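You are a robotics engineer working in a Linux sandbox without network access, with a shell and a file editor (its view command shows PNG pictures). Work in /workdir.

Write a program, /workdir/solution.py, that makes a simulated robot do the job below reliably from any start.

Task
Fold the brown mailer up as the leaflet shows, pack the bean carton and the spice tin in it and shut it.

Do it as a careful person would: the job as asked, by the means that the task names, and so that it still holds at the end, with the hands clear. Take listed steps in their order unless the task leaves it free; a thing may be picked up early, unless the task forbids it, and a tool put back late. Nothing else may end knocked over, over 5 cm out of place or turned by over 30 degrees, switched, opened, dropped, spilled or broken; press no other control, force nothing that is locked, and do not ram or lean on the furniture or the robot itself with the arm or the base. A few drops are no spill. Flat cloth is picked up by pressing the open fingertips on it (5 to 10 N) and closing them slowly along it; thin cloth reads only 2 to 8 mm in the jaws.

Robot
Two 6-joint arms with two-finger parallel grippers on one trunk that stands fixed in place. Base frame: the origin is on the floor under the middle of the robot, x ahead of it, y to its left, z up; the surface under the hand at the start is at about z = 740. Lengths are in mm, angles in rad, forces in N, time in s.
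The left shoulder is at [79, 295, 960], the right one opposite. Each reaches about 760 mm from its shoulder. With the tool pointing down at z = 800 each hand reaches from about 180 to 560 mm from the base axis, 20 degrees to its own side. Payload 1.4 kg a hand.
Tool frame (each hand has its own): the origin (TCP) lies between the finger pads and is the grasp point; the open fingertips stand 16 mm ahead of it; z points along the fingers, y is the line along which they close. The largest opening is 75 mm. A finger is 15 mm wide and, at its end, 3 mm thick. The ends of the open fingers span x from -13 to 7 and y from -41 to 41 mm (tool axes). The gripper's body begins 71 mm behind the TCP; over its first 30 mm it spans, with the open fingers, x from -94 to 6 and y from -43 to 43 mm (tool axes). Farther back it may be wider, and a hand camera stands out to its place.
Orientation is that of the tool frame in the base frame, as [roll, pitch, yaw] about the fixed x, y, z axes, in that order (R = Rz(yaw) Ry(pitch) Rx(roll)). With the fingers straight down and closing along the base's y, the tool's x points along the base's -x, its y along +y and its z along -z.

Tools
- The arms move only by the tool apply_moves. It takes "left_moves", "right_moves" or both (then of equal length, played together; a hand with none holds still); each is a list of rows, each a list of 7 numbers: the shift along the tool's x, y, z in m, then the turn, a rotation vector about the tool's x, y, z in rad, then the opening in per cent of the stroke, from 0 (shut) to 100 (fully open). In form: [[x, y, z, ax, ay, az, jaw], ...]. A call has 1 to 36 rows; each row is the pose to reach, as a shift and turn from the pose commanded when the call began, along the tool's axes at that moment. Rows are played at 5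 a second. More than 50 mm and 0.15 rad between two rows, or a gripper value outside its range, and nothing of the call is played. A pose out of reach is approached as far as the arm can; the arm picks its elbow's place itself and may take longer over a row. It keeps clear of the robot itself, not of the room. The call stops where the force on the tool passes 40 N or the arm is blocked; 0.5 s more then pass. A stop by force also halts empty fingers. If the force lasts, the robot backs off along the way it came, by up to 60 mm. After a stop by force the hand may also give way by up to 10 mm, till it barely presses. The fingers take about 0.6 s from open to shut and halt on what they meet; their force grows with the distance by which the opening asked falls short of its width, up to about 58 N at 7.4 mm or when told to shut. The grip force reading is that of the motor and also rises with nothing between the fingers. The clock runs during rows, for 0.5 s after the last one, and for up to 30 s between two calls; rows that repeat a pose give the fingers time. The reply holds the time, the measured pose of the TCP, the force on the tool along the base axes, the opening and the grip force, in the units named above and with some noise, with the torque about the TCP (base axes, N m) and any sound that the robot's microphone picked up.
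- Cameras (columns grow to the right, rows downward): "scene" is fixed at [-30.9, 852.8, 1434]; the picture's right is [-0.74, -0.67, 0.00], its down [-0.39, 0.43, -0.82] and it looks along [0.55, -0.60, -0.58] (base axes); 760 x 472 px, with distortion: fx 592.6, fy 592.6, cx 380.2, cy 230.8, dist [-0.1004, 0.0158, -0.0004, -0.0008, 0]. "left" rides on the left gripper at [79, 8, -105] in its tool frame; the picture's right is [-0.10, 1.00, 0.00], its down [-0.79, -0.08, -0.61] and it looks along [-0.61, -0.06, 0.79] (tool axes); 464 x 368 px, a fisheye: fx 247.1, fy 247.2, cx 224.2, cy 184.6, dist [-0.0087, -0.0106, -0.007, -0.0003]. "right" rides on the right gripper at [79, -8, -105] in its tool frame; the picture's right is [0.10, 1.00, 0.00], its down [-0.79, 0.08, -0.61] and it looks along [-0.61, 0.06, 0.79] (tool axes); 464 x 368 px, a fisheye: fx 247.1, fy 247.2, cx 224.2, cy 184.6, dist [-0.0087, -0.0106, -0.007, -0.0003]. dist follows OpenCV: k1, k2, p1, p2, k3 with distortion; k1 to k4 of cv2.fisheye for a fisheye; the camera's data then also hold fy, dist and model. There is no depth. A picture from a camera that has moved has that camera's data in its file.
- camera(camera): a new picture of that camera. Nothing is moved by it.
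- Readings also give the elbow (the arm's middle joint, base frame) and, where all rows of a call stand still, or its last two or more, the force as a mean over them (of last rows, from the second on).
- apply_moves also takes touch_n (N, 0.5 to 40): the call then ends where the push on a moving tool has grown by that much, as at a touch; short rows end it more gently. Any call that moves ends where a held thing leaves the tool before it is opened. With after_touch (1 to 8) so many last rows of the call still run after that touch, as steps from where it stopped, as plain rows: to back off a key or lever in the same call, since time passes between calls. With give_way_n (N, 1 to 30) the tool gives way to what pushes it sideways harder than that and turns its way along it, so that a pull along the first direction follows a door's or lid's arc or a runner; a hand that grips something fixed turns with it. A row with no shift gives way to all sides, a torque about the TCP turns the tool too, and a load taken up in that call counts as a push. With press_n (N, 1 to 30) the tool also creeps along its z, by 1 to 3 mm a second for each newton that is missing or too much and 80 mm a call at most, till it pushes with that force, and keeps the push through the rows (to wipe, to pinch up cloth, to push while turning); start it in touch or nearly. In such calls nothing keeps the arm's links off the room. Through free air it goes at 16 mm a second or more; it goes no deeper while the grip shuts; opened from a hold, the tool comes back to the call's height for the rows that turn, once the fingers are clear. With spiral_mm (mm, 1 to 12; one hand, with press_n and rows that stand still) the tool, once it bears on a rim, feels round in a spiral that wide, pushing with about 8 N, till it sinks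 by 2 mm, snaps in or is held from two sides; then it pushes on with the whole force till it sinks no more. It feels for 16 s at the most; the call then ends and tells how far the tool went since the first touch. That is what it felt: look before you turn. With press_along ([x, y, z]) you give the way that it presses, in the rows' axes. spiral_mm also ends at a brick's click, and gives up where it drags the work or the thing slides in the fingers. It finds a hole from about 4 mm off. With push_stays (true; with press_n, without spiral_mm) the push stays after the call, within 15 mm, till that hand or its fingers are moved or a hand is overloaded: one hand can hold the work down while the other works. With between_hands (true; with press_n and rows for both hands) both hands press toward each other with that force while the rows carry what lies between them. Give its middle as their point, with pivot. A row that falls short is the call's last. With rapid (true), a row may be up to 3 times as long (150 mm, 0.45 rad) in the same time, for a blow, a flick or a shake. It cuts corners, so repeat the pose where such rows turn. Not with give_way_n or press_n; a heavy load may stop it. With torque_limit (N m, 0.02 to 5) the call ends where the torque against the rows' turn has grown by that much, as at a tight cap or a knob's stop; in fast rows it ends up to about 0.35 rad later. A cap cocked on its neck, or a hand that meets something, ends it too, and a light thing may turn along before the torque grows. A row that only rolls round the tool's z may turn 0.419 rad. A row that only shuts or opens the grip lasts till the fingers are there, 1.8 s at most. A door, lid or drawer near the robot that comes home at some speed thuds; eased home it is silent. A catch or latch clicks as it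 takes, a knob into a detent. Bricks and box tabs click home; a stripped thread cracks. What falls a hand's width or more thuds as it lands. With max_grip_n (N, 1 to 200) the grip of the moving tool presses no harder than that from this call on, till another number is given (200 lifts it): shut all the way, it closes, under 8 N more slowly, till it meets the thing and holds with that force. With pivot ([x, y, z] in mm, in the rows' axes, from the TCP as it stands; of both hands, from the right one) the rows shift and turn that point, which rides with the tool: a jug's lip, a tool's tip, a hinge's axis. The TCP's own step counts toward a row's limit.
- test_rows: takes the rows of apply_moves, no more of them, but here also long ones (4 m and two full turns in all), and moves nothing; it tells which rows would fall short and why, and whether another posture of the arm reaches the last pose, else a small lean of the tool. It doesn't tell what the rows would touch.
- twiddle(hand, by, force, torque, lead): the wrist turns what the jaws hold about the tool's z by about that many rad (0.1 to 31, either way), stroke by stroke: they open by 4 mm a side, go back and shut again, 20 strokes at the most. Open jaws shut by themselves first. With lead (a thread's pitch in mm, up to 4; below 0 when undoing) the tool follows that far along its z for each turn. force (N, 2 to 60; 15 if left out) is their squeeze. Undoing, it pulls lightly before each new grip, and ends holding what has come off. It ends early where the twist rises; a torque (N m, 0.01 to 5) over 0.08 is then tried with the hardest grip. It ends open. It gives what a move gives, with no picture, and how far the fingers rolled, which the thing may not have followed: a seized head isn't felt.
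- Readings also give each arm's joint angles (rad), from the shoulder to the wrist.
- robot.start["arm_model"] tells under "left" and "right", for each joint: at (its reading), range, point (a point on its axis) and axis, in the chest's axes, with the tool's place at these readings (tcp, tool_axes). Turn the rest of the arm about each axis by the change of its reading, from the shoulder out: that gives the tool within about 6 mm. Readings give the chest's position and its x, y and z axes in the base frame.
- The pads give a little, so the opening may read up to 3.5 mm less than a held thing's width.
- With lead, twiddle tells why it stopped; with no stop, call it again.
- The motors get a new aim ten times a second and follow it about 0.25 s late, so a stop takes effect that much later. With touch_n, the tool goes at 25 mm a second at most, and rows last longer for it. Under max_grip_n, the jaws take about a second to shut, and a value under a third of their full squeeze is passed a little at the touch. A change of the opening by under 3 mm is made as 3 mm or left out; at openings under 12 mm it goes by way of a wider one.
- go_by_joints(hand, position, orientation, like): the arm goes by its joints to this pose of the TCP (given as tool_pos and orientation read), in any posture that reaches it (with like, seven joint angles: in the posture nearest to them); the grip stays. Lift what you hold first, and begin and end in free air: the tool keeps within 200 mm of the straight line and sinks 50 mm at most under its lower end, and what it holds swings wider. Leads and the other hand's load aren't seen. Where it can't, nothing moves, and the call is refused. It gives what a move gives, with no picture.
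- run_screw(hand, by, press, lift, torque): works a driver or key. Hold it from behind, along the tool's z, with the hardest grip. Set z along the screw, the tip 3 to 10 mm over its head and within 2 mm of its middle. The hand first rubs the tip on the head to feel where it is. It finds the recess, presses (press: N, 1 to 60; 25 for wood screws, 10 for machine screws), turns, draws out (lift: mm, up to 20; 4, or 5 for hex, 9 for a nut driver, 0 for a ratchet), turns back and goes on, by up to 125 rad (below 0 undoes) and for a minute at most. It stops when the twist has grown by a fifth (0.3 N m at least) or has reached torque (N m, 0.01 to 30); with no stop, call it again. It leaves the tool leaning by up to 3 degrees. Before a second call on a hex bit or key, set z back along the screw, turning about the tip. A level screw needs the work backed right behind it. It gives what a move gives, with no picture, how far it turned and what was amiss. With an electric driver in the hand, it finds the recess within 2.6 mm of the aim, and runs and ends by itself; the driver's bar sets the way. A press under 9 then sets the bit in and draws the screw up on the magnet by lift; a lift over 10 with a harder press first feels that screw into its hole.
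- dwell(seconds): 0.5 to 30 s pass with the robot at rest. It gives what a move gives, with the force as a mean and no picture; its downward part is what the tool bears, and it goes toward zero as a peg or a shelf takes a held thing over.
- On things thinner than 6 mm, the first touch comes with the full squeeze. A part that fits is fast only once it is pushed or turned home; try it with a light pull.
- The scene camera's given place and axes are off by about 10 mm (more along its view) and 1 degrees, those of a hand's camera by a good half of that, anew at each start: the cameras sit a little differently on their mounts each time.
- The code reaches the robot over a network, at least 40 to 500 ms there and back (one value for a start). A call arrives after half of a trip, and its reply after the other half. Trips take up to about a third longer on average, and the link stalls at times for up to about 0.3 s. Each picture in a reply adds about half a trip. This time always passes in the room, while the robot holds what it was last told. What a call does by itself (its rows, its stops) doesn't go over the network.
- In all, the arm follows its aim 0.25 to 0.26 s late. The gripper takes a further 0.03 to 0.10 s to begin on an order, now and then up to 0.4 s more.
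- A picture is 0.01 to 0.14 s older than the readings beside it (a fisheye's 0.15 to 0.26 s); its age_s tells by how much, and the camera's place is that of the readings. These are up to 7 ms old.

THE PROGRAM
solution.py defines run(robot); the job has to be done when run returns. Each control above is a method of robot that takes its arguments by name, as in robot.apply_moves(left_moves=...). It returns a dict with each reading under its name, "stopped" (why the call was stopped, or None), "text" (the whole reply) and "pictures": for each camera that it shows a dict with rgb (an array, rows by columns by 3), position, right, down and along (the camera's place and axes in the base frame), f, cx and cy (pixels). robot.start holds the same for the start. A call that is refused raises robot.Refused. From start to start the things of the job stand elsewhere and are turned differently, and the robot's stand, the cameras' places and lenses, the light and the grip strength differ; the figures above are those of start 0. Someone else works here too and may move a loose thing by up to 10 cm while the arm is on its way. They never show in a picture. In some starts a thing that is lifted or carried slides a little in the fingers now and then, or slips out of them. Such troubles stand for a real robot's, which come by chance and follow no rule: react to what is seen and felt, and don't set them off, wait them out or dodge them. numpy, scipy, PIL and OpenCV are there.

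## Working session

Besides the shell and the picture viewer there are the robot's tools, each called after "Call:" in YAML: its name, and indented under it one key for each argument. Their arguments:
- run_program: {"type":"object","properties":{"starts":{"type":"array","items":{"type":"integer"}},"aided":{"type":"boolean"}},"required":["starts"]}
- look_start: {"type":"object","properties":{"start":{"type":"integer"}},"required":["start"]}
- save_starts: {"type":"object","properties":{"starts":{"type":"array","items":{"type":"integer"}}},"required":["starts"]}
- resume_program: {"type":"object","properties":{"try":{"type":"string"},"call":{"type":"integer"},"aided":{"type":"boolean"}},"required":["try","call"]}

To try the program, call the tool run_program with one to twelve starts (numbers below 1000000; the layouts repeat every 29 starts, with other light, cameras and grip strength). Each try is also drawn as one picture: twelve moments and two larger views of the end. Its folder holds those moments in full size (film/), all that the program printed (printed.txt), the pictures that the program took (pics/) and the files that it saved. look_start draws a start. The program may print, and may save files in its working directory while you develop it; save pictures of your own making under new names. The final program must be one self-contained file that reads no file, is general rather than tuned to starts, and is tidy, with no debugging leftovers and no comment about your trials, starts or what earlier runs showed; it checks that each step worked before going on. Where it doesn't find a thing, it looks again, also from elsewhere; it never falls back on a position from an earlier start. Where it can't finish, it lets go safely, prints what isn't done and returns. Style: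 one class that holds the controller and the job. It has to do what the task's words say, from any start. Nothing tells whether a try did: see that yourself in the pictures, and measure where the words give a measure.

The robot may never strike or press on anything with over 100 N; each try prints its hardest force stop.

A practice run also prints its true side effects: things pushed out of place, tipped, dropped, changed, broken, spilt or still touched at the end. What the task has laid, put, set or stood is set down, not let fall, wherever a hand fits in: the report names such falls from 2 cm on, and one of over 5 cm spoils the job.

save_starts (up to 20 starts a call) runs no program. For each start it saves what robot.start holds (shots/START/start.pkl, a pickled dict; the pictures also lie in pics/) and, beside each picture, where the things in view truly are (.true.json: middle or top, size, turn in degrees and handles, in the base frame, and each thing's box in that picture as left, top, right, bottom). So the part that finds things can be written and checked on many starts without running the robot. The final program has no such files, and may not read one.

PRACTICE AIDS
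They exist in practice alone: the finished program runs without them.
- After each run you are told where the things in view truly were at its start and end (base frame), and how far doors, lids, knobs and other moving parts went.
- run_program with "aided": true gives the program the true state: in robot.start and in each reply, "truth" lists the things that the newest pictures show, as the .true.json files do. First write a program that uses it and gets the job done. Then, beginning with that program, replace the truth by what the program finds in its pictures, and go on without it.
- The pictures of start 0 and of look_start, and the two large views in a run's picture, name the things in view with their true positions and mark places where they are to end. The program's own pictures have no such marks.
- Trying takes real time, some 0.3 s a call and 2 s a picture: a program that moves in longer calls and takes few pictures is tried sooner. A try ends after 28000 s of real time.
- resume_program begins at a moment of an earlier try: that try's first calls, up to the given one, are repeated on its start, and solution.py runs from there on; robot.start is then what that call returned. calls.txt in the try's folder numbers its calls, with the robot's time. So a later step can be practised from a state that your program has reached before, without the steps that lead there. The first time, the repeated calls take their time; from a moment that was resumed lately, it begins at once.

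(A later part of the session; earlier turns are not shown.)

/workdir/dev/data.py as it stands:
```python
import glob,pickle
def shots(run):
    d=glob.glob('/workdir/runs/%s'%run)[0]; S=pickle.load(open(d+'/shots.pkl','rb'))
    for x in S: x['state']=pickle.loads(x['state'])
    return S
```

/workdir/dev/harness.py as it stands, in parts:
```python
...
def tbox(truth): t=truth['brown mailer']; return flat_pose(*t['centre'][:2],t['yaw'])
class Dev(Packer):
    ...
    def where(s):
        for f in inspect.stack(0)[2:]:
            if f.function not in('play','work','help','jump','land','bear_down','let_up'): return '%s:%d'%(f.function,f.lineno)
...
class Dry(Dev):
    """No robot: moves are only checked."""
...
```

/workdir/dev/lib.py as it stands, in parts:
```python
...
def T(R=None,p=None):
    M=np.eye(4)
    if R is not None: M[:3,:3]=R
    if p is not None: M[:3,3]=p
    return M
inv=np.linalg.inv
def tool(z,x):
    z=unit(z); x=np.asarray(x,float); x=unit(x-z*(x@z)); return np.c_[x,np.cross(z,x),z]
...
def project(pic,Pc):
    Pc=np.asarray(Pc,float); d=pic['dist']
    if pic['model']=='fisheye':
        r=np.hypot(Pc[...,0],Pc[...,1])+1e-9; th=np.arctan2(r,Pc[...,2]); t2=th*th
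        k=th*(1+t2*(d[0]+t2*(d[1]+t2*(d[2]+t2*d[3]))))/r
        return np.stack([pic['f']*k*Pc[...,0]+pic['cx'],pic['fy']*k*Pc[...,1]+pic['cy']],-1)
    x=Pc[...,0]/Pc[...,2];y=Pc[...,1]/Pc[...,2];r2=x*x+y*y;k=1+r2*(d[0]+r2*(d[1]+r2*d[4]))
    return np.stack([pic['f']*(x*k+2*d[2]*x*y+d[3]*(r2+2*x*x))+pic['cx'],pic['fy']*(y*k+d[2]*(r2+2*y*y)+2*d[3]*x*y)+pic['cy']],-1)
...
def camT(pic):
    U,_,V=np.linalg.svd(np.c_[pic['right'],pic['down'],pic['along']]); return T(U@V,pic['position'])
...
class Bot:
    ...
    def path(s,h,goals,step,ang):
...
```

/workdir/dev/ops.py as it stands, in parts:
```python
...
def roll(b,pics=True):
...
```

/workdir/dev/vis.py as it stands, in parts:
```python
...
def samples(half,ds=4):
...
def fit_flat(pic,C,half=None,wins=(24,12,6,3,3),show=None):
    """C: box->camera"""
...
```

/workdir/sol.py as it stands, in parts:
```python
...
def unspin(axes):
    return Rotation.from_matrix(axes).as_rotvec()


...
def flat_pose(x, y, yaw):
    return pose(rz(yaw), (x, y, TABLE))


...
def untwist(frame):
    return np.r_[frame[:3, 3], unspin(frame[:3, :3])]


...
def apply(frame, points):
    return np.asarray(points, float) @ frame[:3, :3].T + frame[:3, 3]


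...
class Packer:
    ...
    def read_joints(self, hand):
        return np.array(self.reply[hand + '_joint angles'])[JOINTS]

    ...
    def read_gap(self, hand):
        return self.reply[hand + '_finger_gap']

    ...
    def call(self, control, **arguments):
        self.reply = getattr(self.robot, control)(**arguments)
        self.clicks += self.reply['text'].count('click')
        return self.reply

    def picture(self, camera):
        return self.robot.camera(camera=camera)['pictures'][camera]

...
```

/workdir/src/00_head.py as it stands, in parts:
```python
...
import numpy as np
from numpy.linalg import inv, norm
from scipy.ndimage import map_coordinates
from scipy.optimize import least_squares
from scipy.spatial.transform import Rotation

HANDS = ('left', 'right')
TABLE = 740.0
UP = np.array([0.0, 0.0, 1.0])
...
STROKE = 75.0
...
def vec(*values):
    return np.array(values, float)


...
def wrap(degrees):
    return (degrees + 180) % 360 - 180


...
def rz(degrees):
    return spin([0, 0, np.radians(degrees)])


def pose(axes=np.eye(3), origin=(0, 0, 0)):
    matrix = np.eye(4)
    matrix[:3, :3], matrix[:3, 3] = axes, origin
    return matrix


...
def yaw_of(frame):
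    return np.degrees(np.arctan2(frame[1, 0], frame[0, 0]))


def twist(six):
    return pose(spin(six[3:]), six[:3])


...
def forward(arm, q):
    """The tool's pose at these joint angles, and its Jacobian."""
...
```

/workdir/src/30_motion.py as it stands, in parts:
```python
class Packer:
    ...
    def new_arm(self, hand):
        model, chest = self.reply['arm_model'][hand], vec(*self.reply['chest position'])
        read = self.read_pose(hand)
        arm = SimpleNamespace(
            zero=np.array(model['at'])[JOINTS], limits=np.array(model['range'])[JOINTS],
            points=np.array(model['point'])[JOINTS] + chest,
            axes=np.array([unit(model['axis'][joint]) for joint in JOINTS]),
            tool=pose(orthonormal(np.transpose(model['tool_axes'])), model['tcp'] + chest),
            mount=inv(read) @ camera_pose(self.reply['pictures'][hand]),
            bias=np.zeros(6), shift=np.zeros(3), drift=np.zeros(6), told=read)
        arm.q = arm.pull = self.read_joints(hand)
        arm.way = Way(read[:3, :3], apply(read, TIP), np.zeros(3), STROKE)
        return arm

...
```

View /workdir/tmp/m.png

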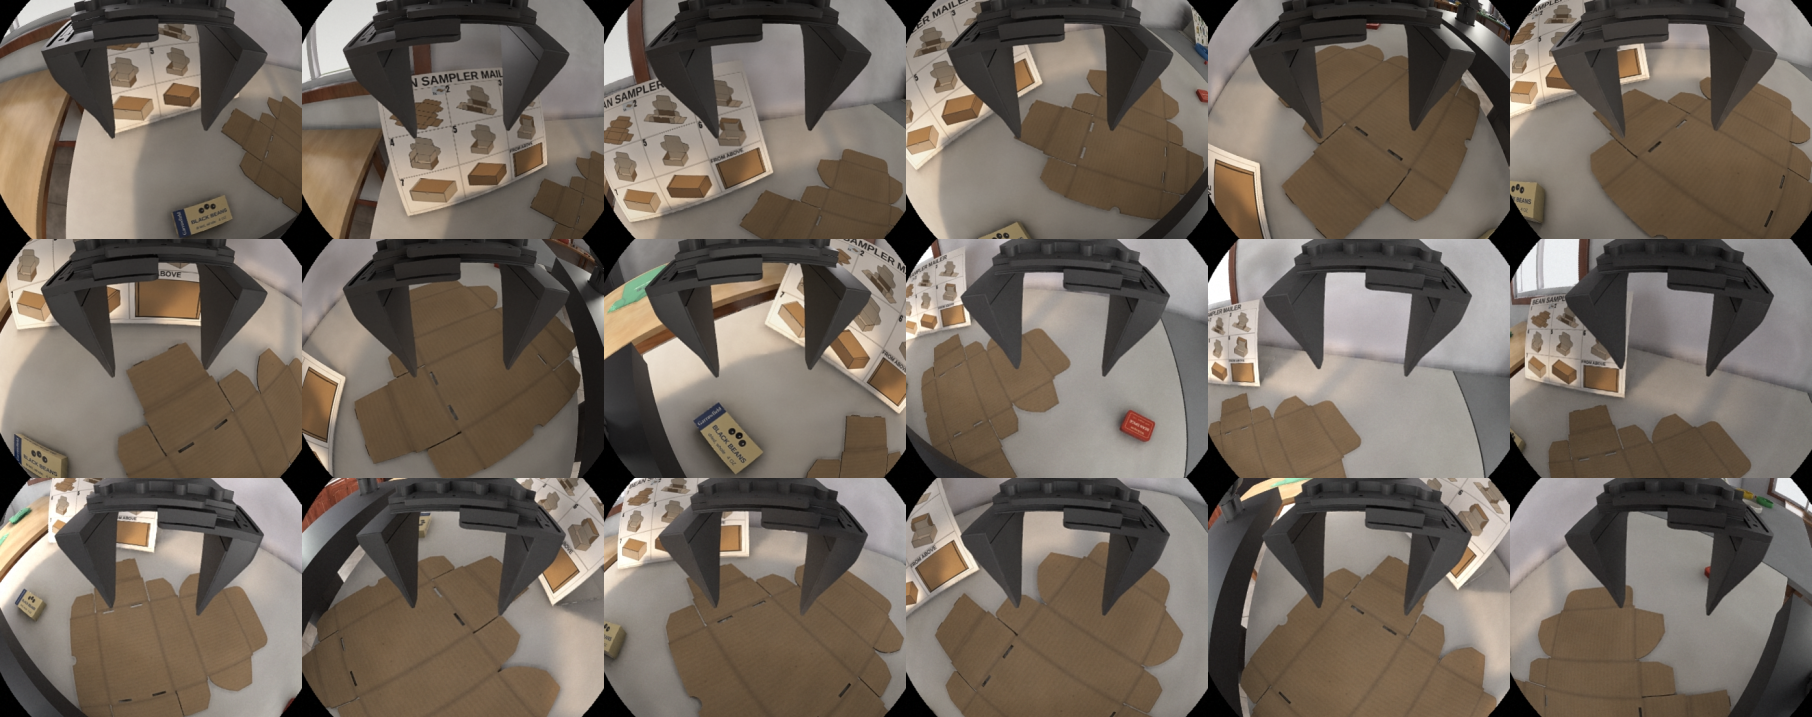

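```bash
cd /workdir/tmp && cat > v2.py <<'E'
import sys; sys.path.insert(0,'/workdir/dev')
from harness import *
from data import shots
import vis
np.set_printoptions(precision=2)
for st in (1,4,34,7,42,15,17,21,24,26,27,16):
    S=shots('105_start%d'%st); tr=S[-1]['truth']; M=tbox(tr)
    for h,ids in (('left',(0,3)),('right',(9,12))):
        out={}
        for i in ids:
            pic=S[i]['pic']; C,k,e=cal.fit_flat(pic,inv(lib.camT(pic))@M,wins=(36,24,12,6,3,3))
            L=np.log(cv2.GaussianBlur(pic['rgb'].astype('f4'),(0,0),.7)+4); F=np.stack([L[...,0]-L[...,2],L[...,0]-L[...,1],L.mean(-1)],-1)
            def samp(P):
                uv=lib.project(pic,apply(C,P)); ok=(uv[:,0]>30)&(uv[:,0]<430)&(uv[:,1]>5)&(uv[:,1]<170); return F[uv[ok,1].astype(int),uv[ok,0].astype(int)]
            P,N=vis.samples(vis.HALF); out.setdefault('card',[]).append(samp(P-12*N)); out.setdefault('table',[]).append(samp(P+14*N))
            for n,z in (('spice tin',18),('bean carton',23)):
                t=tr[n]; G=inv(M)@flat_pose(*t['centre'][:2],t['yaw']); X,Y=np.meshgrid(np.linspace(-.3,.3,9),np.linspace(-.3,.3,9))
                out.setdefault(n[:5],[]).append(samp(apply(G,np.c_[X.ravel()*t['size'][0],Y.ravel()*t['size'][1],0*X.ravel()+z])))
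        o='%2d %s'%(st,h[0])
        for k,v in out.items():
            v=np.concatenate(v)
            if len(v)>30: o+=' | %s w%.2f %.2f %.2f r%.2f l%.1f'%(k[:3],*np.percentile(v[:,0],[10,50,90]),*np.median(v,0)[1:])
        print(o)
E
python3 v2.py
```

```text
 1 l | car w0.38 0.41 0.44 r0.19 l4.6 | tab w0.01 0.03 0.07 r0.03 l5.0 | bea w0.13 0.25 0.30 r0.09 l5.0
 1 r | car w0.35 0.37 0.40 r0.17 l4.7 | tab w-0.03 -0.01 0.01 r0.01 l5.1 | spi w0.65 0.92 1.12 r0.77 l4.5
 4 l | car w0.45 0.51 0.53 r0.21 l4.2 | tab w0.12 0.13 0.18 r0.06 l4.7 | bea w-0.04 0.37 0.44 r0.12 l4.6
 4 r | car w0.43 0.46 0.48 r0.19 l4.6 | tab w0.05 0.08 0.11 r0.04 l5.0 | spi w0.65 1.08 1.23 r0.83 l4.4
34 l | car w0.43 0.45 0.47 r0.20 l4.4 | tab w0.04 0.06 0.08 r0.04 l4.9 | bea w-0.15 0.30 0.37 r0.10 l4.8
34 r | car w0.40 0.41 0.43 r0.19 l4.6 | tab w0.01 0.02 0.05 r0.02 l5.1 | spi w0.61 0.99 1.14 r0.82 l4.6
 7 l | car w0.44 0.49 0.52 r0.20 l4.3 | tab w0.06 0.10 0.12 r0.05 l4.6 | bea w0.13 0.27 0.35 r0.08 l4.8
 7 r | car w0.40 0.44 0.47 r0.19 l4.3 | tab w0.01 0.06 0.16 r0.03 l4.8
42 l | car w0.38 0.40 0.42 r0.14 l4.3 | tab w-0.01 0.04 0.11 r0.01 l4.7 | bea w-0.47 0.17 0.27 r0.02 l5.0
42 r | car w0.46 0.48 0.50 r0.20 l4.6 | tab w0.07 0.09 0.21 r0.04 l5.1 | spi w0.07 0.33 1.14 r0.24 l4.3
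15 l | car w0.43 0.45 0.47 r0.16 l4.5 | tab w-0.18 0.07 0.08 r-0.00 l4.9 | bea w0.15 0.29 0.35 r0.05 l4.8
15 r | car w0.53 0.56 0.57 r0.20 l4.5 | tab w0.15 0.16 0.18 r0.04 l4.9 | spi w0.75 1.06 1.31 r0.75 l4.5
17 l
17 r | car w0.39 0.40 0.41 r0.17 l4.8 | tab w0.01 0.02 0.03 r0.02 l5.2
21 l | car w0.35 0.39 0.43 r0.13 l4.3 | tab w-0.03 -0.01 0.04 r-0.02 l4.7 | bea w0.02 0.18 0.29 r0.03 l4.9
21 r | car w0.33 0.37 0.40 r0.15 l4.6 | tab w-0.04 -0.01 0.02 r-0.01 l5.0 | spi w0.59 0.89 1.07 r0.73 l4.5
24 l | car w0.34 0.36 0.38 r0.17 l4.8 | tab w-0.04 -0.02 -0.00 r0.01 l5.2 | bea w-0.30 0.15 0.21 r0.05 l5.3
24 r | car w0.33 0.36 0.38 r0.16 l4.7 | tab w-0.05 -0.03 -0.01 r-0.00 l5.1 | spi w0.60 0.87 1.11 r0.72 l4.4
26 l | car w0.50 0.52 0.55 r0.20 l4.5 | tab w0.10 0.15 0.17 r0.05 l4.9 | bea w0.20 0.36 0.40 r0.09 l5.1
26 r | car w0.49 0.52 0.55 r0.20 l4.7 | tab w0.10 0.15 0.17 r0.04 l5.0
27 l | car w0.43 0.45 0.47 r0.19 l4.7 | tab w0.05 0.06 0.07 r0.03 l5.2 | bea w-0.08 0.29 0.34 r0.09 l5.1
27 r | car w0.41 0.43 0.45 r0.17 l4.8 | tab w0.04 0.05 0.05 r0.01 l5.2
16 l | car w0.50 0.51 0.53 r0.21 l4.4 | tab w0.12 0.13 0.22 r0.06 l4.8
16 r | car w0.50 0.51 0.53 r0.20 l4.4 | tab w0.10 0.12 0.26 r0.04 l4.7 | spi w0.80 1.07 1.27 r0.80 l4.4
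```

```bash
cd /workdir && cat > src/20_sight.py <<'E'
def sampled(corners, step=4.0):
    """Points along a closed outline."""
    corners = np.c_[corners, np.zeros(len(corners))][:, :3]
    sides = []
    for a, b in zip(corners, np.roll(corners, -1, 0)):
        count = int(np.ceil(norm(b - a) / step))
        sides.append(a + np.outer(np.arange(count) + .5, b - a) / count)
    return np.concatenate(sides)


def shape_of(outlines, thickness=0, step=4.0):
    """Faces for the edge search: points along their outlines, and the face that owns each."""
    rims = [sampled(outline, step) for outline in outlines]
    owners = np.repeat(np.arange(len(rims)), [len(rim) for rim in rims])
    return Shape(np.concatenate(rims), owners, thickness)


def block(length, width, height):
    corners = vec(length, width) / 2 * [(1, 1), (-1, 1), (-1, -1), (1, -1)]
    sides = [[(*a, 0), (*b, 0), (*b, height), (*a, height)]
             for a, b in zip(corners, np.roll(corners, 1, 0))]
    return shape_of([[(*corner, height) for corner in corners], *sides], step=2.5)


def finger_outline(side):
    """A finger of the open hand as its camera sees it."""
    inner = [(-42.6, 0, -40), (-22.2, 0, -10), (-15.4, 0, 0), (-11, 0, 5), (-3.5, 0, 12),
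             (5, 0, 16.3)]
    outer = [(5, 2, 16.3), (6.5, 2.95, 14.5), (6.5, 4.8, 5), (6.5, 7.3, -10), (6.5, 10.9, -20),
             (6.5, 23.4, -50), (6.5, 24.85, -56)]
    return (np.array(inner + outer) + [0, STROKE / 2, 0]) * [1, side, 1]


Shape = namedtuple('Shape', 'points owners thickness')
Match = namedtuple('Match', 'shape normals targets tried')
MAILER = shape_of([outline for *_, outline in PANELS.values()], 3)
FINGERS = shape_of([finger_outline(1), finger_outline(-1)], step=2)
WOBBLE = vec(.8, .8, .8, .003, .003, .003)      # how far one picture's camera may be off


def project(lens, points):
    """Pixels of points that are given in the frame of a fisheye camera."""
    radius = np.hypot(points[..., 0], points[..., 1]) + 1e-9
    angle = np.arctan2(radius, points[..., 2])
    bend = np.polyval([*lens['dist'][::-1], 1], np.minimum(angle, 1.2) ** 2)
    return (points[..., :2] * (angle * bend / radius)[..., None] * [lens['f'], lens['fy']]
            + [lens['cx'], lens['cy']])


def lookup(image, pixels, outside=np.nan):
    return map_coordinates(image, [pixels[..., 1], pixels[..., 0]], order=1, cval=outside)


def ramp(values, low, high):
    return np.clip((values - low) / (high - low), 0, 1)


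def placed(shape, frames):
    frames = np.asarray(frames)[np.minimum(shape.owners, len(frames) - 1)]
    return np.einsum('nij,nj->ni', frames[:, :3, :3], shape.points) + frames[:, :3, 3]


def painted(size, outlines):
    mask = np.zeros(size, np.uint8)
    for outline in outlines:
        cv2.fillPoly(mask, [np.int32(outline * 16)], 1, shift=4)
    return mask


def split(shape, values):
    return np.split(values, np.flatnonzero(np.diff(shape.owners)) + 1)


def hand_mask(lens, mount, gap):
    """The pixels that the camera's own hand hides."""
    finger = np.array([(7, 0, 17), (7, 4, 17), (-4, 0, 13), (-16, 0, 0), (-46, 0, -40),
                       (-94, 0, -57), (7, 26, -56), (7, 0, -56)]) + [0, gap / 2, 0]
    body = np.array([(x, y, z) for x in (7, -94) for y in (-55, 55) for z in (-56, -200)])
    hulls = []
    for corners in (finger, finger * [1, -1, 1], body):
        shares = np.linspace(0, .5, 4)[:, None, None, None]
        points = (shares * corners + (1 - shares) * corners[:, None]).reshape(-1, 3)
        hulls.append(cv2.convexHull(np.float32(project(lens, apply(inv(mount), points))))[:, 0])
    return cv2.dilate(painted(lens['rgb'].shape[:2], hulls), np.ones((7, 7))) > 0


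def tones(picture):
    """How warm, how red and how light each pixel is."""
    red, green, blue = cv2.split(np.log(cv2.GaussianBlur(np.float32(picture['rgb']), (0, 0), .7) + 4))
    return np.array([red - blue, red - green, (red + green + blue) / 3])


def likeness(view, colour):
    """How much each pixel looks like the colour, from 0 to 1; not a number where it is hidden."""
    warm, red, light = view.tones
    cream = ramp(warm, .03, .22) * ramp(red, .15, .1)
    blue = ramp(warm, -.1, -.35)
    share = {'brown': ramp(warm, .03, .39) * ramp(red, .5, .35), 'red': ramp(red, .15, .6),
             'cream': cream, 'blue': blue, 'carton': np.maximum(cream, blue)}[colour]
    dark = (light < np.percentile(light, 80) - .8) & (share < .5)
    return np.where(view.hidden | dark | (light < 2.8), np.nan, share)


def match_edges(lens, image, shape, frames, window):
    """Find the shape's silhouette in the image, within the window of where the frames put it."""
    points = placed(shape, frames)
    pixels = project(lens, points)
    outlines = split(shape, pixels)
    normals = []
    for outline in outlines:
        run = (np.roll(outline, -1, 0) - np.roll(outline, 1, 0))[:, ::-1] * [1, -1]
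        normals.append(run / (norm(run, axis=1)[:, None] + 1e-9) * np.sign((run * outline).sum()))
    normals = np.concatenate(normals)
    steps = np.eye(4, 3, -1)[3] * shape.thickness / 2
    shift = ((project(lens, placed(shape._replace(points=shape.points + steps), frames)) - pixels)
             * normals).sum(1)
    pixels = pixels + np.abs(shift)[:, None] * normals
    mask = np.float32(painted(image.shape, outlines))
    clear = lookup(mask, pixels[:, None] + normals[:, None] * vec(2, 3.5, 5)[:, None], 1).max(1) < .3
    offsets = np.arange(-window - 2.5, window + 2.6, .5)
    profile = lookup(image, pixels[clear, None] + normals[clear, None] * offsets[:, None])
    fall = sliding_window_view(profile, 11, 1) @ vec(1, 1, 1, 1, 1, 0, -1, -1, -1, -1, -1) / 5
    tried = np.isfinite(fall[:, 2 * window]).sum()
    fall, offsets = np.nan_to_num(fall, nan=-1), offsets[5:-5]
    best = np.clip((fall * (1 - .3 * np.abs(offsets) / window)).argmax(1), 1, len(offsets) - 2)
    before, peak, after = (fall[np.arange(len(best)), best + step] for step in (-1, 0, 1))
    found = (peak > .35) & (np.minimum(before, after) > 0) & (peak > np.maximum(before, after) - .02)
    offset = offsets[best] + np.clip(.25 * (after - before) / np.maximum(2 * peak - before - after, 1e-6), -.5, .5)
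    kept = np.flatnonzero(clear)[found]
    edges = Shape(shape.points[kept] + np.sign(shift[kept])[:, None] * steps, shape.owners[kept], 0)
    return Match(edges, normals[kept], (pixels * normals).sum(1)[kept] + offset[found], tried)


def misfit(lens, match, frames):
    return (project(lens, placed(match.shape, frames)) * match.normals).sum(1) - match.targets


def fit_edges(sights, arrange, spreads, windows):
    """The corrections with which the shapes best meet their edges in the images.

    A sight is a lens, an image and a shape; arrange gives, from corrections of about the size of
    the spreads, each sight's frames in its camera. Also gives how many edge points agree, and
    how many were looked for.
    """
    def residuals(scaled):
        errors = [misfit(sight[0], match, frames)
                  for sight, match, frames in zip(sights, matches, arrange(scaled * spreads))]
        errors = np.concatenate(errors) / reach
        return np.r_[np.sign(errors) * np.sqrt(np.log1p(errors ** 2)) / 2, scaled]

    scaled = np.zeros(len(spreads))
    for window in windows:
        matches = [match_edges(*sight, frames, window)
                   for sight, frames in zip(sights, arrange(scaled * spreads))]
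        reach = max(.8, window / 4)
        result = least_squares(residuals, scaled, max_nfev=4, diff_step=None)
        scaled = result.x
    agreed = (np.abs(result.fun[:-len(spreads)]) < .55).sum()
    return scaled * spreads, agreed, sum(match.tried for match in matches)


PLAN = np.stack(np.meshgrid(np.arange(120, 900, 4.0), np.arange(-680, 640, 4.0), indexing='ij'), -1)


def from_above(view, image, height=0):
    """The image drawn onto the plan of the table."""
    points = np.dstack([PLAN, np.full(PLAN.shape[:2], TABLE + height)])
    return lookup(image, project(view.lens, apply(inv(view.camera), points)))


def plan_evidence(views, colour, height=0):
    """From 1 where the plan has the colour to -1 where it has not."""
    seen = np.array([from_above(view, likeness(view, colour), height) for view in views])
    return np.nansum(2 * ramp(seen, .4, .8) - 1, 0) / np.maximum(np.isfinite(seen).sum(0), 1)


def search_plan(layers):
    """The pose at which outlines best cover their evidence, and how well, from 0 to 1."""
    half = int(max(np.abs(np.concatenate(outlines)).max() for _, outlines in layers) / 3.4) + 5
    best = -np.inf, None
    for yaw in range(0, 360, 5):
        score = 0
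        for evidence, outlines in layers:
            turned = [(outline @ rz(yaw)[:2, :2].T / 4 + half)[:, ::-1] for outline in outlines]
            inside = painted((2 * half + 1,) * 2, turned)
            ring = cv2.dilate(inside, np.ones((9, 9))) - cv2.dilate(inside, np.ones((3, 3)))
            kernel = (inside / inside.sum() - ring / ring.sum()) / 2 / len(layers)
            score = score + cv2.filter2D(evidence, -1, kernel, borderType=cv2.BORDER_CONSTANT)
        if score.max() > best[0]:
            best = score.max(), flat_pose(*PLAN.reshape(-1, 2)[score.argmax()], yaw)
    return best[::-1]
E
sed -i 's/^from numpy.linalg import inv, norm/from numpy.lib.stride_tricks import sliding_window_view\nfrom numpy.linalg import inv, norm/' src/00_head.py
cat > src/40_look.py <<'E'

    # ---- Looking

    def view(self, hand):
        """A picture of the hand at rest, with where its camera is."""
        self.call('dwell', seconds=.5)
        lens = self.picture(hand)
        view = SimpleNamespace(hand=hand, lens=lens, q=self.read_joints(hand), gap=self.read_gap(hand))
        return self.develop(view)

    def develop(self, view):
        arm = self.arms[view.hand]
        view.camera = forward(arm, view.q + arm.bias)[0] @ arm.mount
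        view.hidden = hand_mask(view.lens, arm.mount, view.gap)
        view.tones = tones(view.lens) - arm.grey[:, None, None]
        return view

    def finger_sight(self, views):
        light = np.median([view.tones[2] for view in views], 0)
        return views[0].lens, -np.exp(light - np.percentile(light, 80)) * 2, FINGERS

    def calibrate(self, views):
        """Learn from pictures of the flat blank where the hands and their cameras truly are."""
        own = {hand: [view for view in views if view.hand == hand] for hand in HANDS}
        for hand, arm in self.arms.items():
            change, *_ = fit_edges([self.finger_sight(own[hand])],
                                   lambda change: [[inv(twist(change) @ arm.mount)]],
                                   MOUNT_SPREAD, (28, 14, 7, 3))
            arm.mount = twist(change) @ arm.mount
            seen = [[from_above(view, np.where(view.hidden, np.nan, tone)) for view in own[hand]]
                    for tone in self.develop(own[hand][0]).tones]
E
echo
```

```text
(no output)
```

```bash
cd /workdir && python3 - <<'E'
s=open('src/20_sight.py').read()
a=s.index('def fit_edges'); b=s.index('PLAN = np.stack')
s=s[:a]+'''def fit_edges(sights, arrange, spreads, windows, wobble=WOBBLE):
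    """The corrections with which shapes best meet their edges in the images.

    A sight is a lens, an image and a shape. From corrections of about the size of the spreads,
    arrange gives each sight's frames in its camera. Also gives the share of the edges that agree.
    """
    def frames_at(scaled):
        return [twist(own * wobble) @ np.asarray(frames) for frames, own in
                zip(arrange(scaled[:count] * spreads), scaled[count:].reshape(-1, 6))]

    def misfits(scaled):
        return np.concatenate([misfit(sight[0], match, frames) for sight, match, frames
                               in zip(sights, matches, frames_at(scaled))])

    count = len(spreads)
    scaled = np.zeros(count + 6 * len(sights))
    nudges = block_diag(np.eye(count), np.tile(np.eye(6), len(sights)))
    for window in windows:
        matches = [match_edges(*sight, frames, window)
                   for sight, frames in zip(sights, frames_at(scaled))]
        errors = misfits(scaled)
        slopes = np.array([misfits(scaled + nudge / 100) - errors for nudge in nudges]).T * 100
        ends = np.cumsum([len(match.targets) for match in matches])[:-1]
        slopes = np.c_[slopes[:, :count], block_diag(*np.split(slopes[:, count:], ends))]
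        step, scatter = np.zeros(len(scaled)), max(.8, window / 4)
        for width in (3, 2, 1, 1):
            left = errors + slopes @ step
            weighted = slopes.T / (4 * scatter ** 2 * (1 + (left / width / scatter) ** 2))
            step = -np.linalg.solve(weighted @ slopes + np.eye(len(step)), weighted @ errors + scaled)
        scaled = scaled + step
    return scaled[:count] * spreads, (np.abs(left) < 1.2).sum() / max(40, sum(m.tried for m in matches))


'''+s[b:]
s=s.replace("WOBBLE = vec(.8, .8, .8, .003, .003, .003)      # how far one picture's camera may be off",
"""WOBBLE = vec(.6, .6, .6, .002, .002, .002)      # how far one picture's camera may be off
MOUNT_SPREAD = vec(5, 5, 5, .012, .012, .012)
BIAS_SPREAD = np.radians([.7, .7, .9, 1.5, 2, 2.5])
SURVEY = ((310, 330, 960, 0, 0), (400, 330, 1010, 0, 20), (420, 110, 1000, -10, 20),
          (330, 100, 930, -20, -5), (400, 60, 844, -90, 0), (300, 20, 834, 0, 10),
          (420, 100, 854, 20, -15), (350, 30, 864, -70, -5), (300, 250, 900, 60, 0))""")
s+='''

def nudged(frame, x, y, yaw):
    return pose(rz(yaw) @ frame[:3, :3], frame[:3, 3] + (x, y, 0))


def finger_sight(views):
    light = np.median([view.tones[2] for view in views], 0)
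    return views[0].lens, -2 * np.exp(light - np.percentile(light, 80)), FINGERS


def table_tone(views):
    """The warmth and redness of the grey table in these views."""
    warm, red, light = (np.array([from_above(view, np.where(view.hidden, np.nan, view.tones[index]))
                                  for view in views]) for index in range(3))
    table = light > np.nanmedian(light)
    return vec(np.percentile(warm[table], 40), np.percentile(red[table], 40), 0)
'''
open('src/20_sight.py','w').write(s)
s=open('src/00_head.py').read()
s=s.replace("from scipy.ndimage import map_coordinates\nfrom scipy.optimize import least_squares\n","from scipy.linalg import block_diag\nfrom scipy.ndimage import map_coordinates\n")
open('src/00_head.py','w').write(s)
s=open('src/30_motion.py').read()
s=s.replace("bias=np.zeros(6), shift=np.zeros(3), drift=np.zeros(6), told=read)","bias=np.zeros(6), shift=np.zeros(3), drift=np.zeros(6), grey=np.zeros(3), told=read)")
open('src/30_motion.py','w').write(s)
E
cat > src/40_look.py <<'E'

    # ---- Looking

    def view(self, hand):
        """A picture from the hand at rest."""
        self.call('dwell', seconds=.5)
        return self.develop(SimpleNamespace(hand=hand, lens=self.picture(hand),
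                                            q=self.read_joints(hand), gap=self.read_gap(hand)))

    def develop(self, view):
        """Give the view its camera's pose and its colours, as far as the hand is known."""
        arm = self.arms[view.hand]
        view.camera = forward(arm, view.q + arm.bias)[0] @ arm.mount
        view.hidden = hand_mask(view.lens, arm.mount, view.gap)
        view.tones = tones(view.lens) - arm.grey[:, None, None]
        return view

    def calibrate(self, views):
        """Learn from views of the flat blank where it lies and where the hands truly are."""
        def arrange(change):
            own = dict(zip(HANDS, change[3:].reshape(2, 2, 6)))
            mounts = {hand: twist(own[hand][1]) @ self.arms[hand].mount for hand in HANDS}
            blank = nudged(box, *change[:3]) @ pose(origin=1.5 * UP)
            cameras = [forward(self.arms[view.hand], view.q + own[view.hand][0])[0] @ mounts[view.hand]
                       for view in views]
            return [[inv(mounts[hand])] for hand in HANDS] + [[inv(c) @ blank] for c in cameras]

        sights = []
        for hand, arm in self.arms.items():
            own = [view for view in views if view.hand == hand]
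            sights.append(finger_sight(own))
            change, _ = fit_edges(sights[-1:], lambda change: [[inv(twist(change) @ arm.mount)]],
                                  MOUNT_SPREAD, (28, 14, 7, 3))
            arm.mount = twist(change) @ arm.mount
            arm.grey = arm.grey + table_tone([self.develop(view) for view in own])
        views = [self.develop(view) for view in views]
        box, self.score = search_plan([(plan_evidence(views, 'brown'), BLANK)])
        self.first = box
        sights += [(view.lens, likeness(view, 'brown'), MAILER) for view in views]
        spreads = np.r_[30, 30, 6, np.tile(np.r_[BIAS_SPREAD, MOUNT_SPREAD / 2], 2)]
        change, agreed = fit_edges(sights, arrange, spreads, (36, 24, 16, 10, 6, 3, 3))
        self.box = nudged(box, *change[:3])
        for hand, (bias, mount) in zip(HANDS, change[3:].reshape(2, 2, 6)):
            self.arms[hand].bias = bias
            self.arms[hand].mount = twist(mount) @ self.arms[hand].mount
        return agreed
E
sed -i "s/^MAILER = shape_of(\[outline for \*_, outline in PANELS.values()\], 3)/BLANK = [outline for *_, outline in PANELS.values()]\nMAILER = shape_of(BLANK, 3)/" src/20_sight.py
cat >> dev/data.py <<'E'
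def offline(S,i=0):
    """a Dry controller with the state of shot i, and the views of all shots"""
    import harness as H, numpy as np
    s=H.Dry.__new__(H.Dry); s.__dict__.update(S[i]['state']); s.tag=''
    for a in s.arms.values():
        if not hasattr(a,'grey'): a.grey=np.zeros(3)
    return s
def view_of(s,x):
    import harness as H, numpy as np
    r=x['state']['reply']; h=x['cam']
    return s.develop(H.SimpleNamespace(hand=h,lens=x['pic'],q=np.array(r[h+'_joint angles'])[H.JOINTS],gap=r[h+'_finger_gap']))
E
cd tmp && cat > v3.py <<'E'
import sys,time; sys.path.insert(0,'/workdir/dev')
from harness import *
from data import *
np.set_printoptions(precision=1)
for st in map(int,sys.argv[1:]):
    S=shots('105_start%d'%st); s=offline(S); M=tbox(S[-1]['truth']); t0=time.time()
    V=[view_of(s,x) for x in S]; ag=s.calibrate(V)
    e=lambda B:vec(*(B-M)[:2,3],wrap(yaw_of(B)-yaw_of(M)))
    print(st,'score %.2f'%s.score,e(s.first),'agree %.2f'%ag,e(s.box),np.degrees(s.arms['left'].bias),np.degrees(s.arms['right'].bias),(s.arms['left'].grey*100)[:2],(s.arms['right'].grey*100)[:2],'%.1fs'%(time.time()-t0))
    pickle.dump((s.arms,s.box),open('cal%d.pkl'%st,'wb'))
E
python3 v3.py 1 4 34 7 42 15 17 21 24 26 27 16
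```

```text
1 score 0.67 [-8. -6. -1.] agree 0.82 [-13.7 -17.5  -2.3] [ 2.1 -0.1  0.5 -1.3  1.1  1.1] [-2.6  0.9  0.1  4.6  0.3  2.1] [1.7 2.5] [-2.   0.5] 3.3s
4 score 0.78 [ 2. 10. -5.] agree 0.79 [ 0.2 -4.7 -1. ] [ 0.5  0.   0.5 -1.9 -1.2  1.3] [-0.6  0.5 -0.  -0.   0.8 -3.6] [12.   5.8] [7.5 3.9] 2.7s
34 score 0.87 [-11.   8.  -2.] agree 0.80 [ 6.5 -0.8 -0.3] [-0.5  0.2  0.1 -1.7 -1.   1.6] [ 0.5  0.1  0.4 -2.3  1.8  0.1] [4.4 3.2] [1.9 2.2] 2.9s
7 score 0.78 [ 6. -2.  2.] agree 0.76 [-0.5  4.8  0.6] [-1.3 -0.1  1.2  0.6 -1.3 -2.8] [-0.1  0.8 -0.8  0.  -1.5  1.9] [4.5 2.4] [1.7 1.2] 2.9s
42 score 0.92 [ 2. -5. -1.] agree 0.78 [-3.8 -1.7 -0.1] [-0.1  0.5  0.2 -0.4 -0.6 -0.7] [-0.8 -0.6  1.6 -0.8 -1.3 -2.7] [-0.8 -2.6] [8.  3.2] 2.8s
15 score 0.71 [-13.  -1.  -1.] agree 0.82 [ 2.  -4.8 -1. ] [ 0.3  0.4 -0.3 -1.6 -0.4  2.7] [-2.2 -0.3  1.3 -1.1 -2.3  1.5] [ 5.2 -0.8] [15.3  3.7] 2.9s
17 score 0.68 [5. 7. 2.] agree 0.77 [-23.9 -21.8  -3.5] [ 2.9 -0.1  0.7 -1.9 -0.3 -2. ] [-2.6  0.4  0.7  6.2  0.4  0.8] [12.9  8.5] [1.3 1.7] 2.8s
21 score 0.76 [ 0. 13.  2.] agree 0.79 [-6.7 -8.2 -2.2] [ 2.2  0.3  0.1 -2.5  0.7  2.3] [-1.9  0.1  1.2  1.8  1.1  4. ] [ 1.7 -1.8] [ 0.4 -0. ] 2.9s
24 score 0.62 [-12.   0.   1.] agree 0.77 [-4.9 21.   2.9] [-2.8  1.4 -0.4  3.  -0.3 -0.7] [ 2.2 -0.3  0.8 -3.7  0.5  3.3] [-1.8  0.8] [-2.5 -0.3] 3.1s
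26 score 0.78 [-8.  0.  0.] agree 0.79 [ 3.2 -3.4 -0.2] [ 0.5 -0.   0.4 -2.5  0.9  3.3] [-1.3  0.2  0.3 -0.8 -0.9  1.6] [10.4  3.1] [10.8  3. ] 2.9s
27 score 0.58 [-19.   8.  -1.] agree 0.80 [ -6.4 -19.3  -3. ] [ 2.5  0.3 -0.3 -3.4  0.4  2.9] [-2.8  0.1  1.1  1.8  0.5 -2.7] [6.6 3.4] [4.7 1.6] 2.8s
16 score 0.91 [-2.  3.  1.] agree 0.77 [-1.3 -1.3 -0.3] [-0.5  0.5  0.2 -0.4 -0.9  0.8] [-0.3 -0.1  1.  -0.6 -0.  -0.2] [11.4  4.8] [10.7  3.9] 3.7s
```

```bash
cd /workdir/tmp && cat > v4.py <<'E'
import sys,time; sys.path.insert(0,'/workdir/dev')
from harness import *
from data import *
np.set_printoptions(precision=1)
for st in map(int,sys.argv[1:]):
    S=shots('105_start%d'%st); s=offline(S); M=tbox(S[-1]['truth']); nominal={h:s.arms[h].mount for h in HANDS}
    s.arms,s.box=pickle.load(open('cal%d.pkl'%st,'rb'))
    for h in HANDS: print(st,h,'mount',untwist(s.arms[h].mount@inv(nominal[h]))*[1,1,1,57.3,57.3,57.3])
    for i,x in enumerate(S):
        v=view_of(s,x); C=inv(v.camera)@s.box@pose(origin=1.5*UP)
        ch,ag=fit_edges([(v.lens,likeness(v,'brown'),MAILER)],lambda c:[[twist(c)@C]],vec(20,20,20,.05,.05,.05),(10,6,3,3))
        cam=M@pose(origin=1.5*UP)@inv(twist(ch)@C); tool=cam@inv(s.arms[v.hand].mount); read=forward(s.arms[v.hand],v.q)[0]
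        print(' ',i,v.hand[0],'%.2f'%ag,'own',ch*[1,1,1,57.3,57.3,57.3],'TCP err',(tool-read)[:3,3],'rot(tool)',np.degrees(unspin(read[:3,:3].T@tool[:3,:3])),np.degrees(v.q).round())
E
python3 v4.py 17 1
```

```text
17 left mount [  9.   -2.5 -10.5  -0.3  -0.2   0.2]
17 right mount [ 10.2   3.7 -12.8  -0.2   0.3  -0. ]
  0 l 0.95 own [-3.3  1.6  9.4  0.1 -0.3  0.2] TCP err [-9.   5.6  2.7] rot(tool) [ 0.1 -1.4  1.2] [-6.  6. 99. 76. 89. -6.]
  1 l 0.86 own [ 0.2  0.3  8.6  0.2 -0.6  0.3] TCP err [-9.2  3.6  3. ] rot(tool) [-0.3 -1.6  1. ] [-5.  7. 86. 67. 88. -5.]
  2 l 0.88 own [ 5.3 -1.   6.5  0.2 -0.5 -0.4] TCP err [-6.6 -4.2  2.9] rot(tool) [-0.1 -1.5  1.4] [29. 23. 69. 70. 96. 17.]
  3 l 0.89 own [ 3.   3.4 -2.3  0.7 -0.6 -0.5] TCP err [-2.2 -3.5 -6.7] rot(tool) [ 0.  -2.   1.5] [34. 30. 75. 80. 88. 13.]
  4 l 0.90 own [ 4.6 -7.4 -2.8 -1.5 -0.8 -0.2] TCP err [-3.7 -7.4 -3.2] rot(tool) [-1.7  0.3  1.1] [ 41.  43.  73.  64.  91. -50.]
  5 l 0.88 own [ 1.2  3.9 -0.8  0.3 -0.4 -0.4] TCP err [-4.1 -2.4 -5.2] rot(tool) [ 0.5 -1.   1.3] [ 48.  27. 100.  46.  98.  47.]
  6 l 0.93 own [ 1.2 -0.3  1.4  0.5 -0.3  0.1] TCP err [-1.1 -0.4 -2.1] rot(tool) [ 1.  -1.3  1.4] [20. 57. 50. 85. 80. 39.]
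  7 l 0.88 own [ 8.4 -6.5 -4.2 -1.3 -1.4 -0.4] TCP err [-4.4 -9.5 -5.8] rot(tool) [-1.6 -0.2  0.9] [ 47.  46.  64.  75.  92. -23.]
  8 l 0.96 own [-3.8 -0.9 -0.7 -0.3  0.7  0.4] TCP err [-5.4  1.  -3.4] rot(tool) [2.  0.  1.6] [  1.   0. 119.  61.  89.  61.]
  9 r 0.94 own [ 0.8  6.2 -3.1  1.1 -0.4  0.2] TCP err [-0.1  4.3 -1.5] rot(tool) [-0.5  6.2 -0.3] [-6.  6. 99. 76. 89. -6.]
  10 r 0.90 own [ 0.8  3.2  1.3  0.1 -0.1 -0.1] TCP err [-1.3  4.4 -9.4] rot(tool) [-0.6  7.2  0.4] [-5.  7. 86. 67. 88. -5.]
  11 r 0.88 own [ 5.1  5.2  3.7  0.5 -0.7  0.1] TCP err [ -2.1 -15.1  -8.3] rot(tool) [ 1.8  6.3 -1.3] [29. 23. 69. 71. 97. 18.]
  12 r 0.92 own [-0.   2.3 -2.2  0.6  0.2  0.4] TCP err [  4.2 -14.    2.4] rot(tool) [ 2.6  6.3 -0.1] [34. 30. 76. 80. 88. 14.]
  13 r 0.91 own [-0.2  3.7  4.6  0.7 -0.4  0.3] TCP err [  2.7 -21.2   2.6] rot(tool) [-5.4  4.3 -0.6] [ 41.  43.  73.  64.  91. -50.]
  14 r 0.86 own [ 5.7  2.9 -0.9  0.4 -0.4  0.3] TCP err [  4.8 -26.4  -4.7] rot(tool) [ 5.2  4.2 -1.5] [ 48.  27. 101.  46.  98.  47.]
  15 r 0.85 own [ 7.3  5.9 -5.  -0.4  0.5  0.6] TCP err [ -6.1 -13.2  -6.8] rot(tool) [5.8 5.7 1. ] [20. 57. 50. 75. 80. 39.]
  16 r 0.94 own [ 1.5  2.6  4.   0.3 -0.5  0.3] TCP err [  5.4 -22.2   6.3] rot(tool) [-2.7  6.5 -0.8] [ 47.  46.  64.  74.  92. -24.]
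  17 r 0.90 own [ 2.4  0.9 -5.9 -0.  -0.6 -0.4] TCP err [-0.3 -2.9 -5.8] rot(tool) [ 5.9  3.1 -0.1] [  2.   0. 119.  61.  90.  62.]
1 left mount [-1.4  3.  -2.2  0.2 -0.4  0.1]
1 right mount [-9.  -1.6  0.2  0.5 -0.5 -0.2]
  0 l 0.89 own [-2.5  2.7 -4.4  0.2  0.4  0.2] TCP err [ 0.8  5.2 -7. ] rot(tool) [-0.7 -0.9 -1.3] [-6.  6. 99. 75. 90. -6.]
  1 l 0.90 own [-2.6  0.8  0.8 -0.3  0.1  0.6] TCP err [-1.2  6.5 -1.7] rot(tool) [-0.9 -0.5 -1.7] [-5.  7. 86. 67. 88. -5.]
  2 l 0.93 own [-1.9  0.5  1.7 -0.2  0.4  0.3] TCP err [ 0.6  2.9 -0.7] rot(tool) [-0.4 -1.  -1.4] [29. 23. 69. 70. 96. 18.]
  3 l 0.92 own [-2.5  1.  -1.9  0.3  0.2 -0.1] TCP err [ 3.4  2.7 -4.6] rot(tool) [-0.7 -1.4 -1.1] [34. 30. 75. 80. 89. 14.]
  4 l 0.83 own [ 2.7 -0.8 -1.5 -0.  -0.3 -0.2] TCP err [-0.5  0.5 -2. ] rot(tool) [-1.8  0.3 -1.4] [ 40.  43.  73.  64.  90. -50.]
  5 l 0.83 own [-0.1 -0.1  0.1  0.  -0.1 -0.2] TCP err [ 2.5  0.5 -1.4] rot(tool) [-0.4 -1.5 -1.4] [ 48.  27. 100.  46.  98.  47.]
  6 l 0.90 own [-0.2  0.7 -3.  -0.   0.3 -0.1] TCP err [ 2.4  2.1 -6.8] rot(tool) [-0.1 -1.4 -0.9] [20. 57. 49. 86. 80. 39.]
  7 l 0.89 own [ 2.  -0.6 -1.5 -0.2 -0.4 -0.2] TCP err [ 1.  -0.4 -3.1] rot(tool) [-1.9 -0.2 -1.5] [ 47.  46.  64.  75.  92. -24.]
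  8 l 0.98 own [ 1.5  0.4  0.6  0.3 -0.2 -0.1] TCP err [ 1.4  3.  -2.1] rot(tool) [ 0.  -1.7 -1.4] [  1.   0. 119.  61.  90.  61.]
  9 r 0.90 own [ 1.3  1.  -2.8  0.2 -0.3 -0.2] TCP err [ 2.8  1.6 -2.1] rot(tool) [-0.6  5.4  2.2] [-6.  6. 99. 75. 91. -6.]
  10 r 0.93 own [ 0.2  0.5  2.4  0.1  0.1 -0.1] TCP err [ 0.2  1.  -6.2] rot(tool) [-0.   5.4  2.7] [-5.  7. 86. 67. 88. -5.]
  11 r 0.86 own [-2.  -0.5  2.5 -0.4 -0.1  0.1] TCP err [ 2.7 -7.6 -6.9] rot(tool) [2.1 5.5 1.5] [29. 23. 69. 70. 97. 18.]
  12 r 0.88 own [-1.2  3.8  1.   0.8  0.4  0.1] TCP err [  3.7 -11.2   1. ] rot(tool) [1.9 4.5 2.5] [34. 30. 75. 80. 89. 13.]
  13 r 0.75 own [ 0.6  1.1 -0.2  0.3 -0.2  0.2] TCP err [  5.2 -15.5  -3.4] rot(tool) [-4.1  3.5  2. ] [ 40.  43.  73.  64.  90. -50.]
  14 r 0.85 own [ 0.2  1.  -1.3  0.1  0.3  0. ] TCP err [  8.5 -16.7  -6. ] rot(tool) [4.5 3.4 1.7] [ 48.  27. 100.  46.  98.  47.]
  15 r 0.82 own [-3.4  0.3  0.7  0.6  0.5  0.3] TCP err [ 5.4 -5.4 -0. ] rot(tool) [4.2 3.4 3.3] [21. 57. 50. 80. 80. 39.]
  16 r 0.77 own [-0.6 -1.5 -0.1 -0.2  0.1  0.2] TCP err [  7.4 -14.5   0.2] rot(tool) [-1.7  5.4  2. ] [ 47.  46.  64.  74.  92. -24.]
  17 r 0.92 own [-0.7  2.  -1.6  0.2  0.  -0.2] TCP err [ 2.7 -0.7 -3.6] rot(tool) [4.9 2.1 2.5] [  2.   0. 119.  61.  90.  62.]
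```

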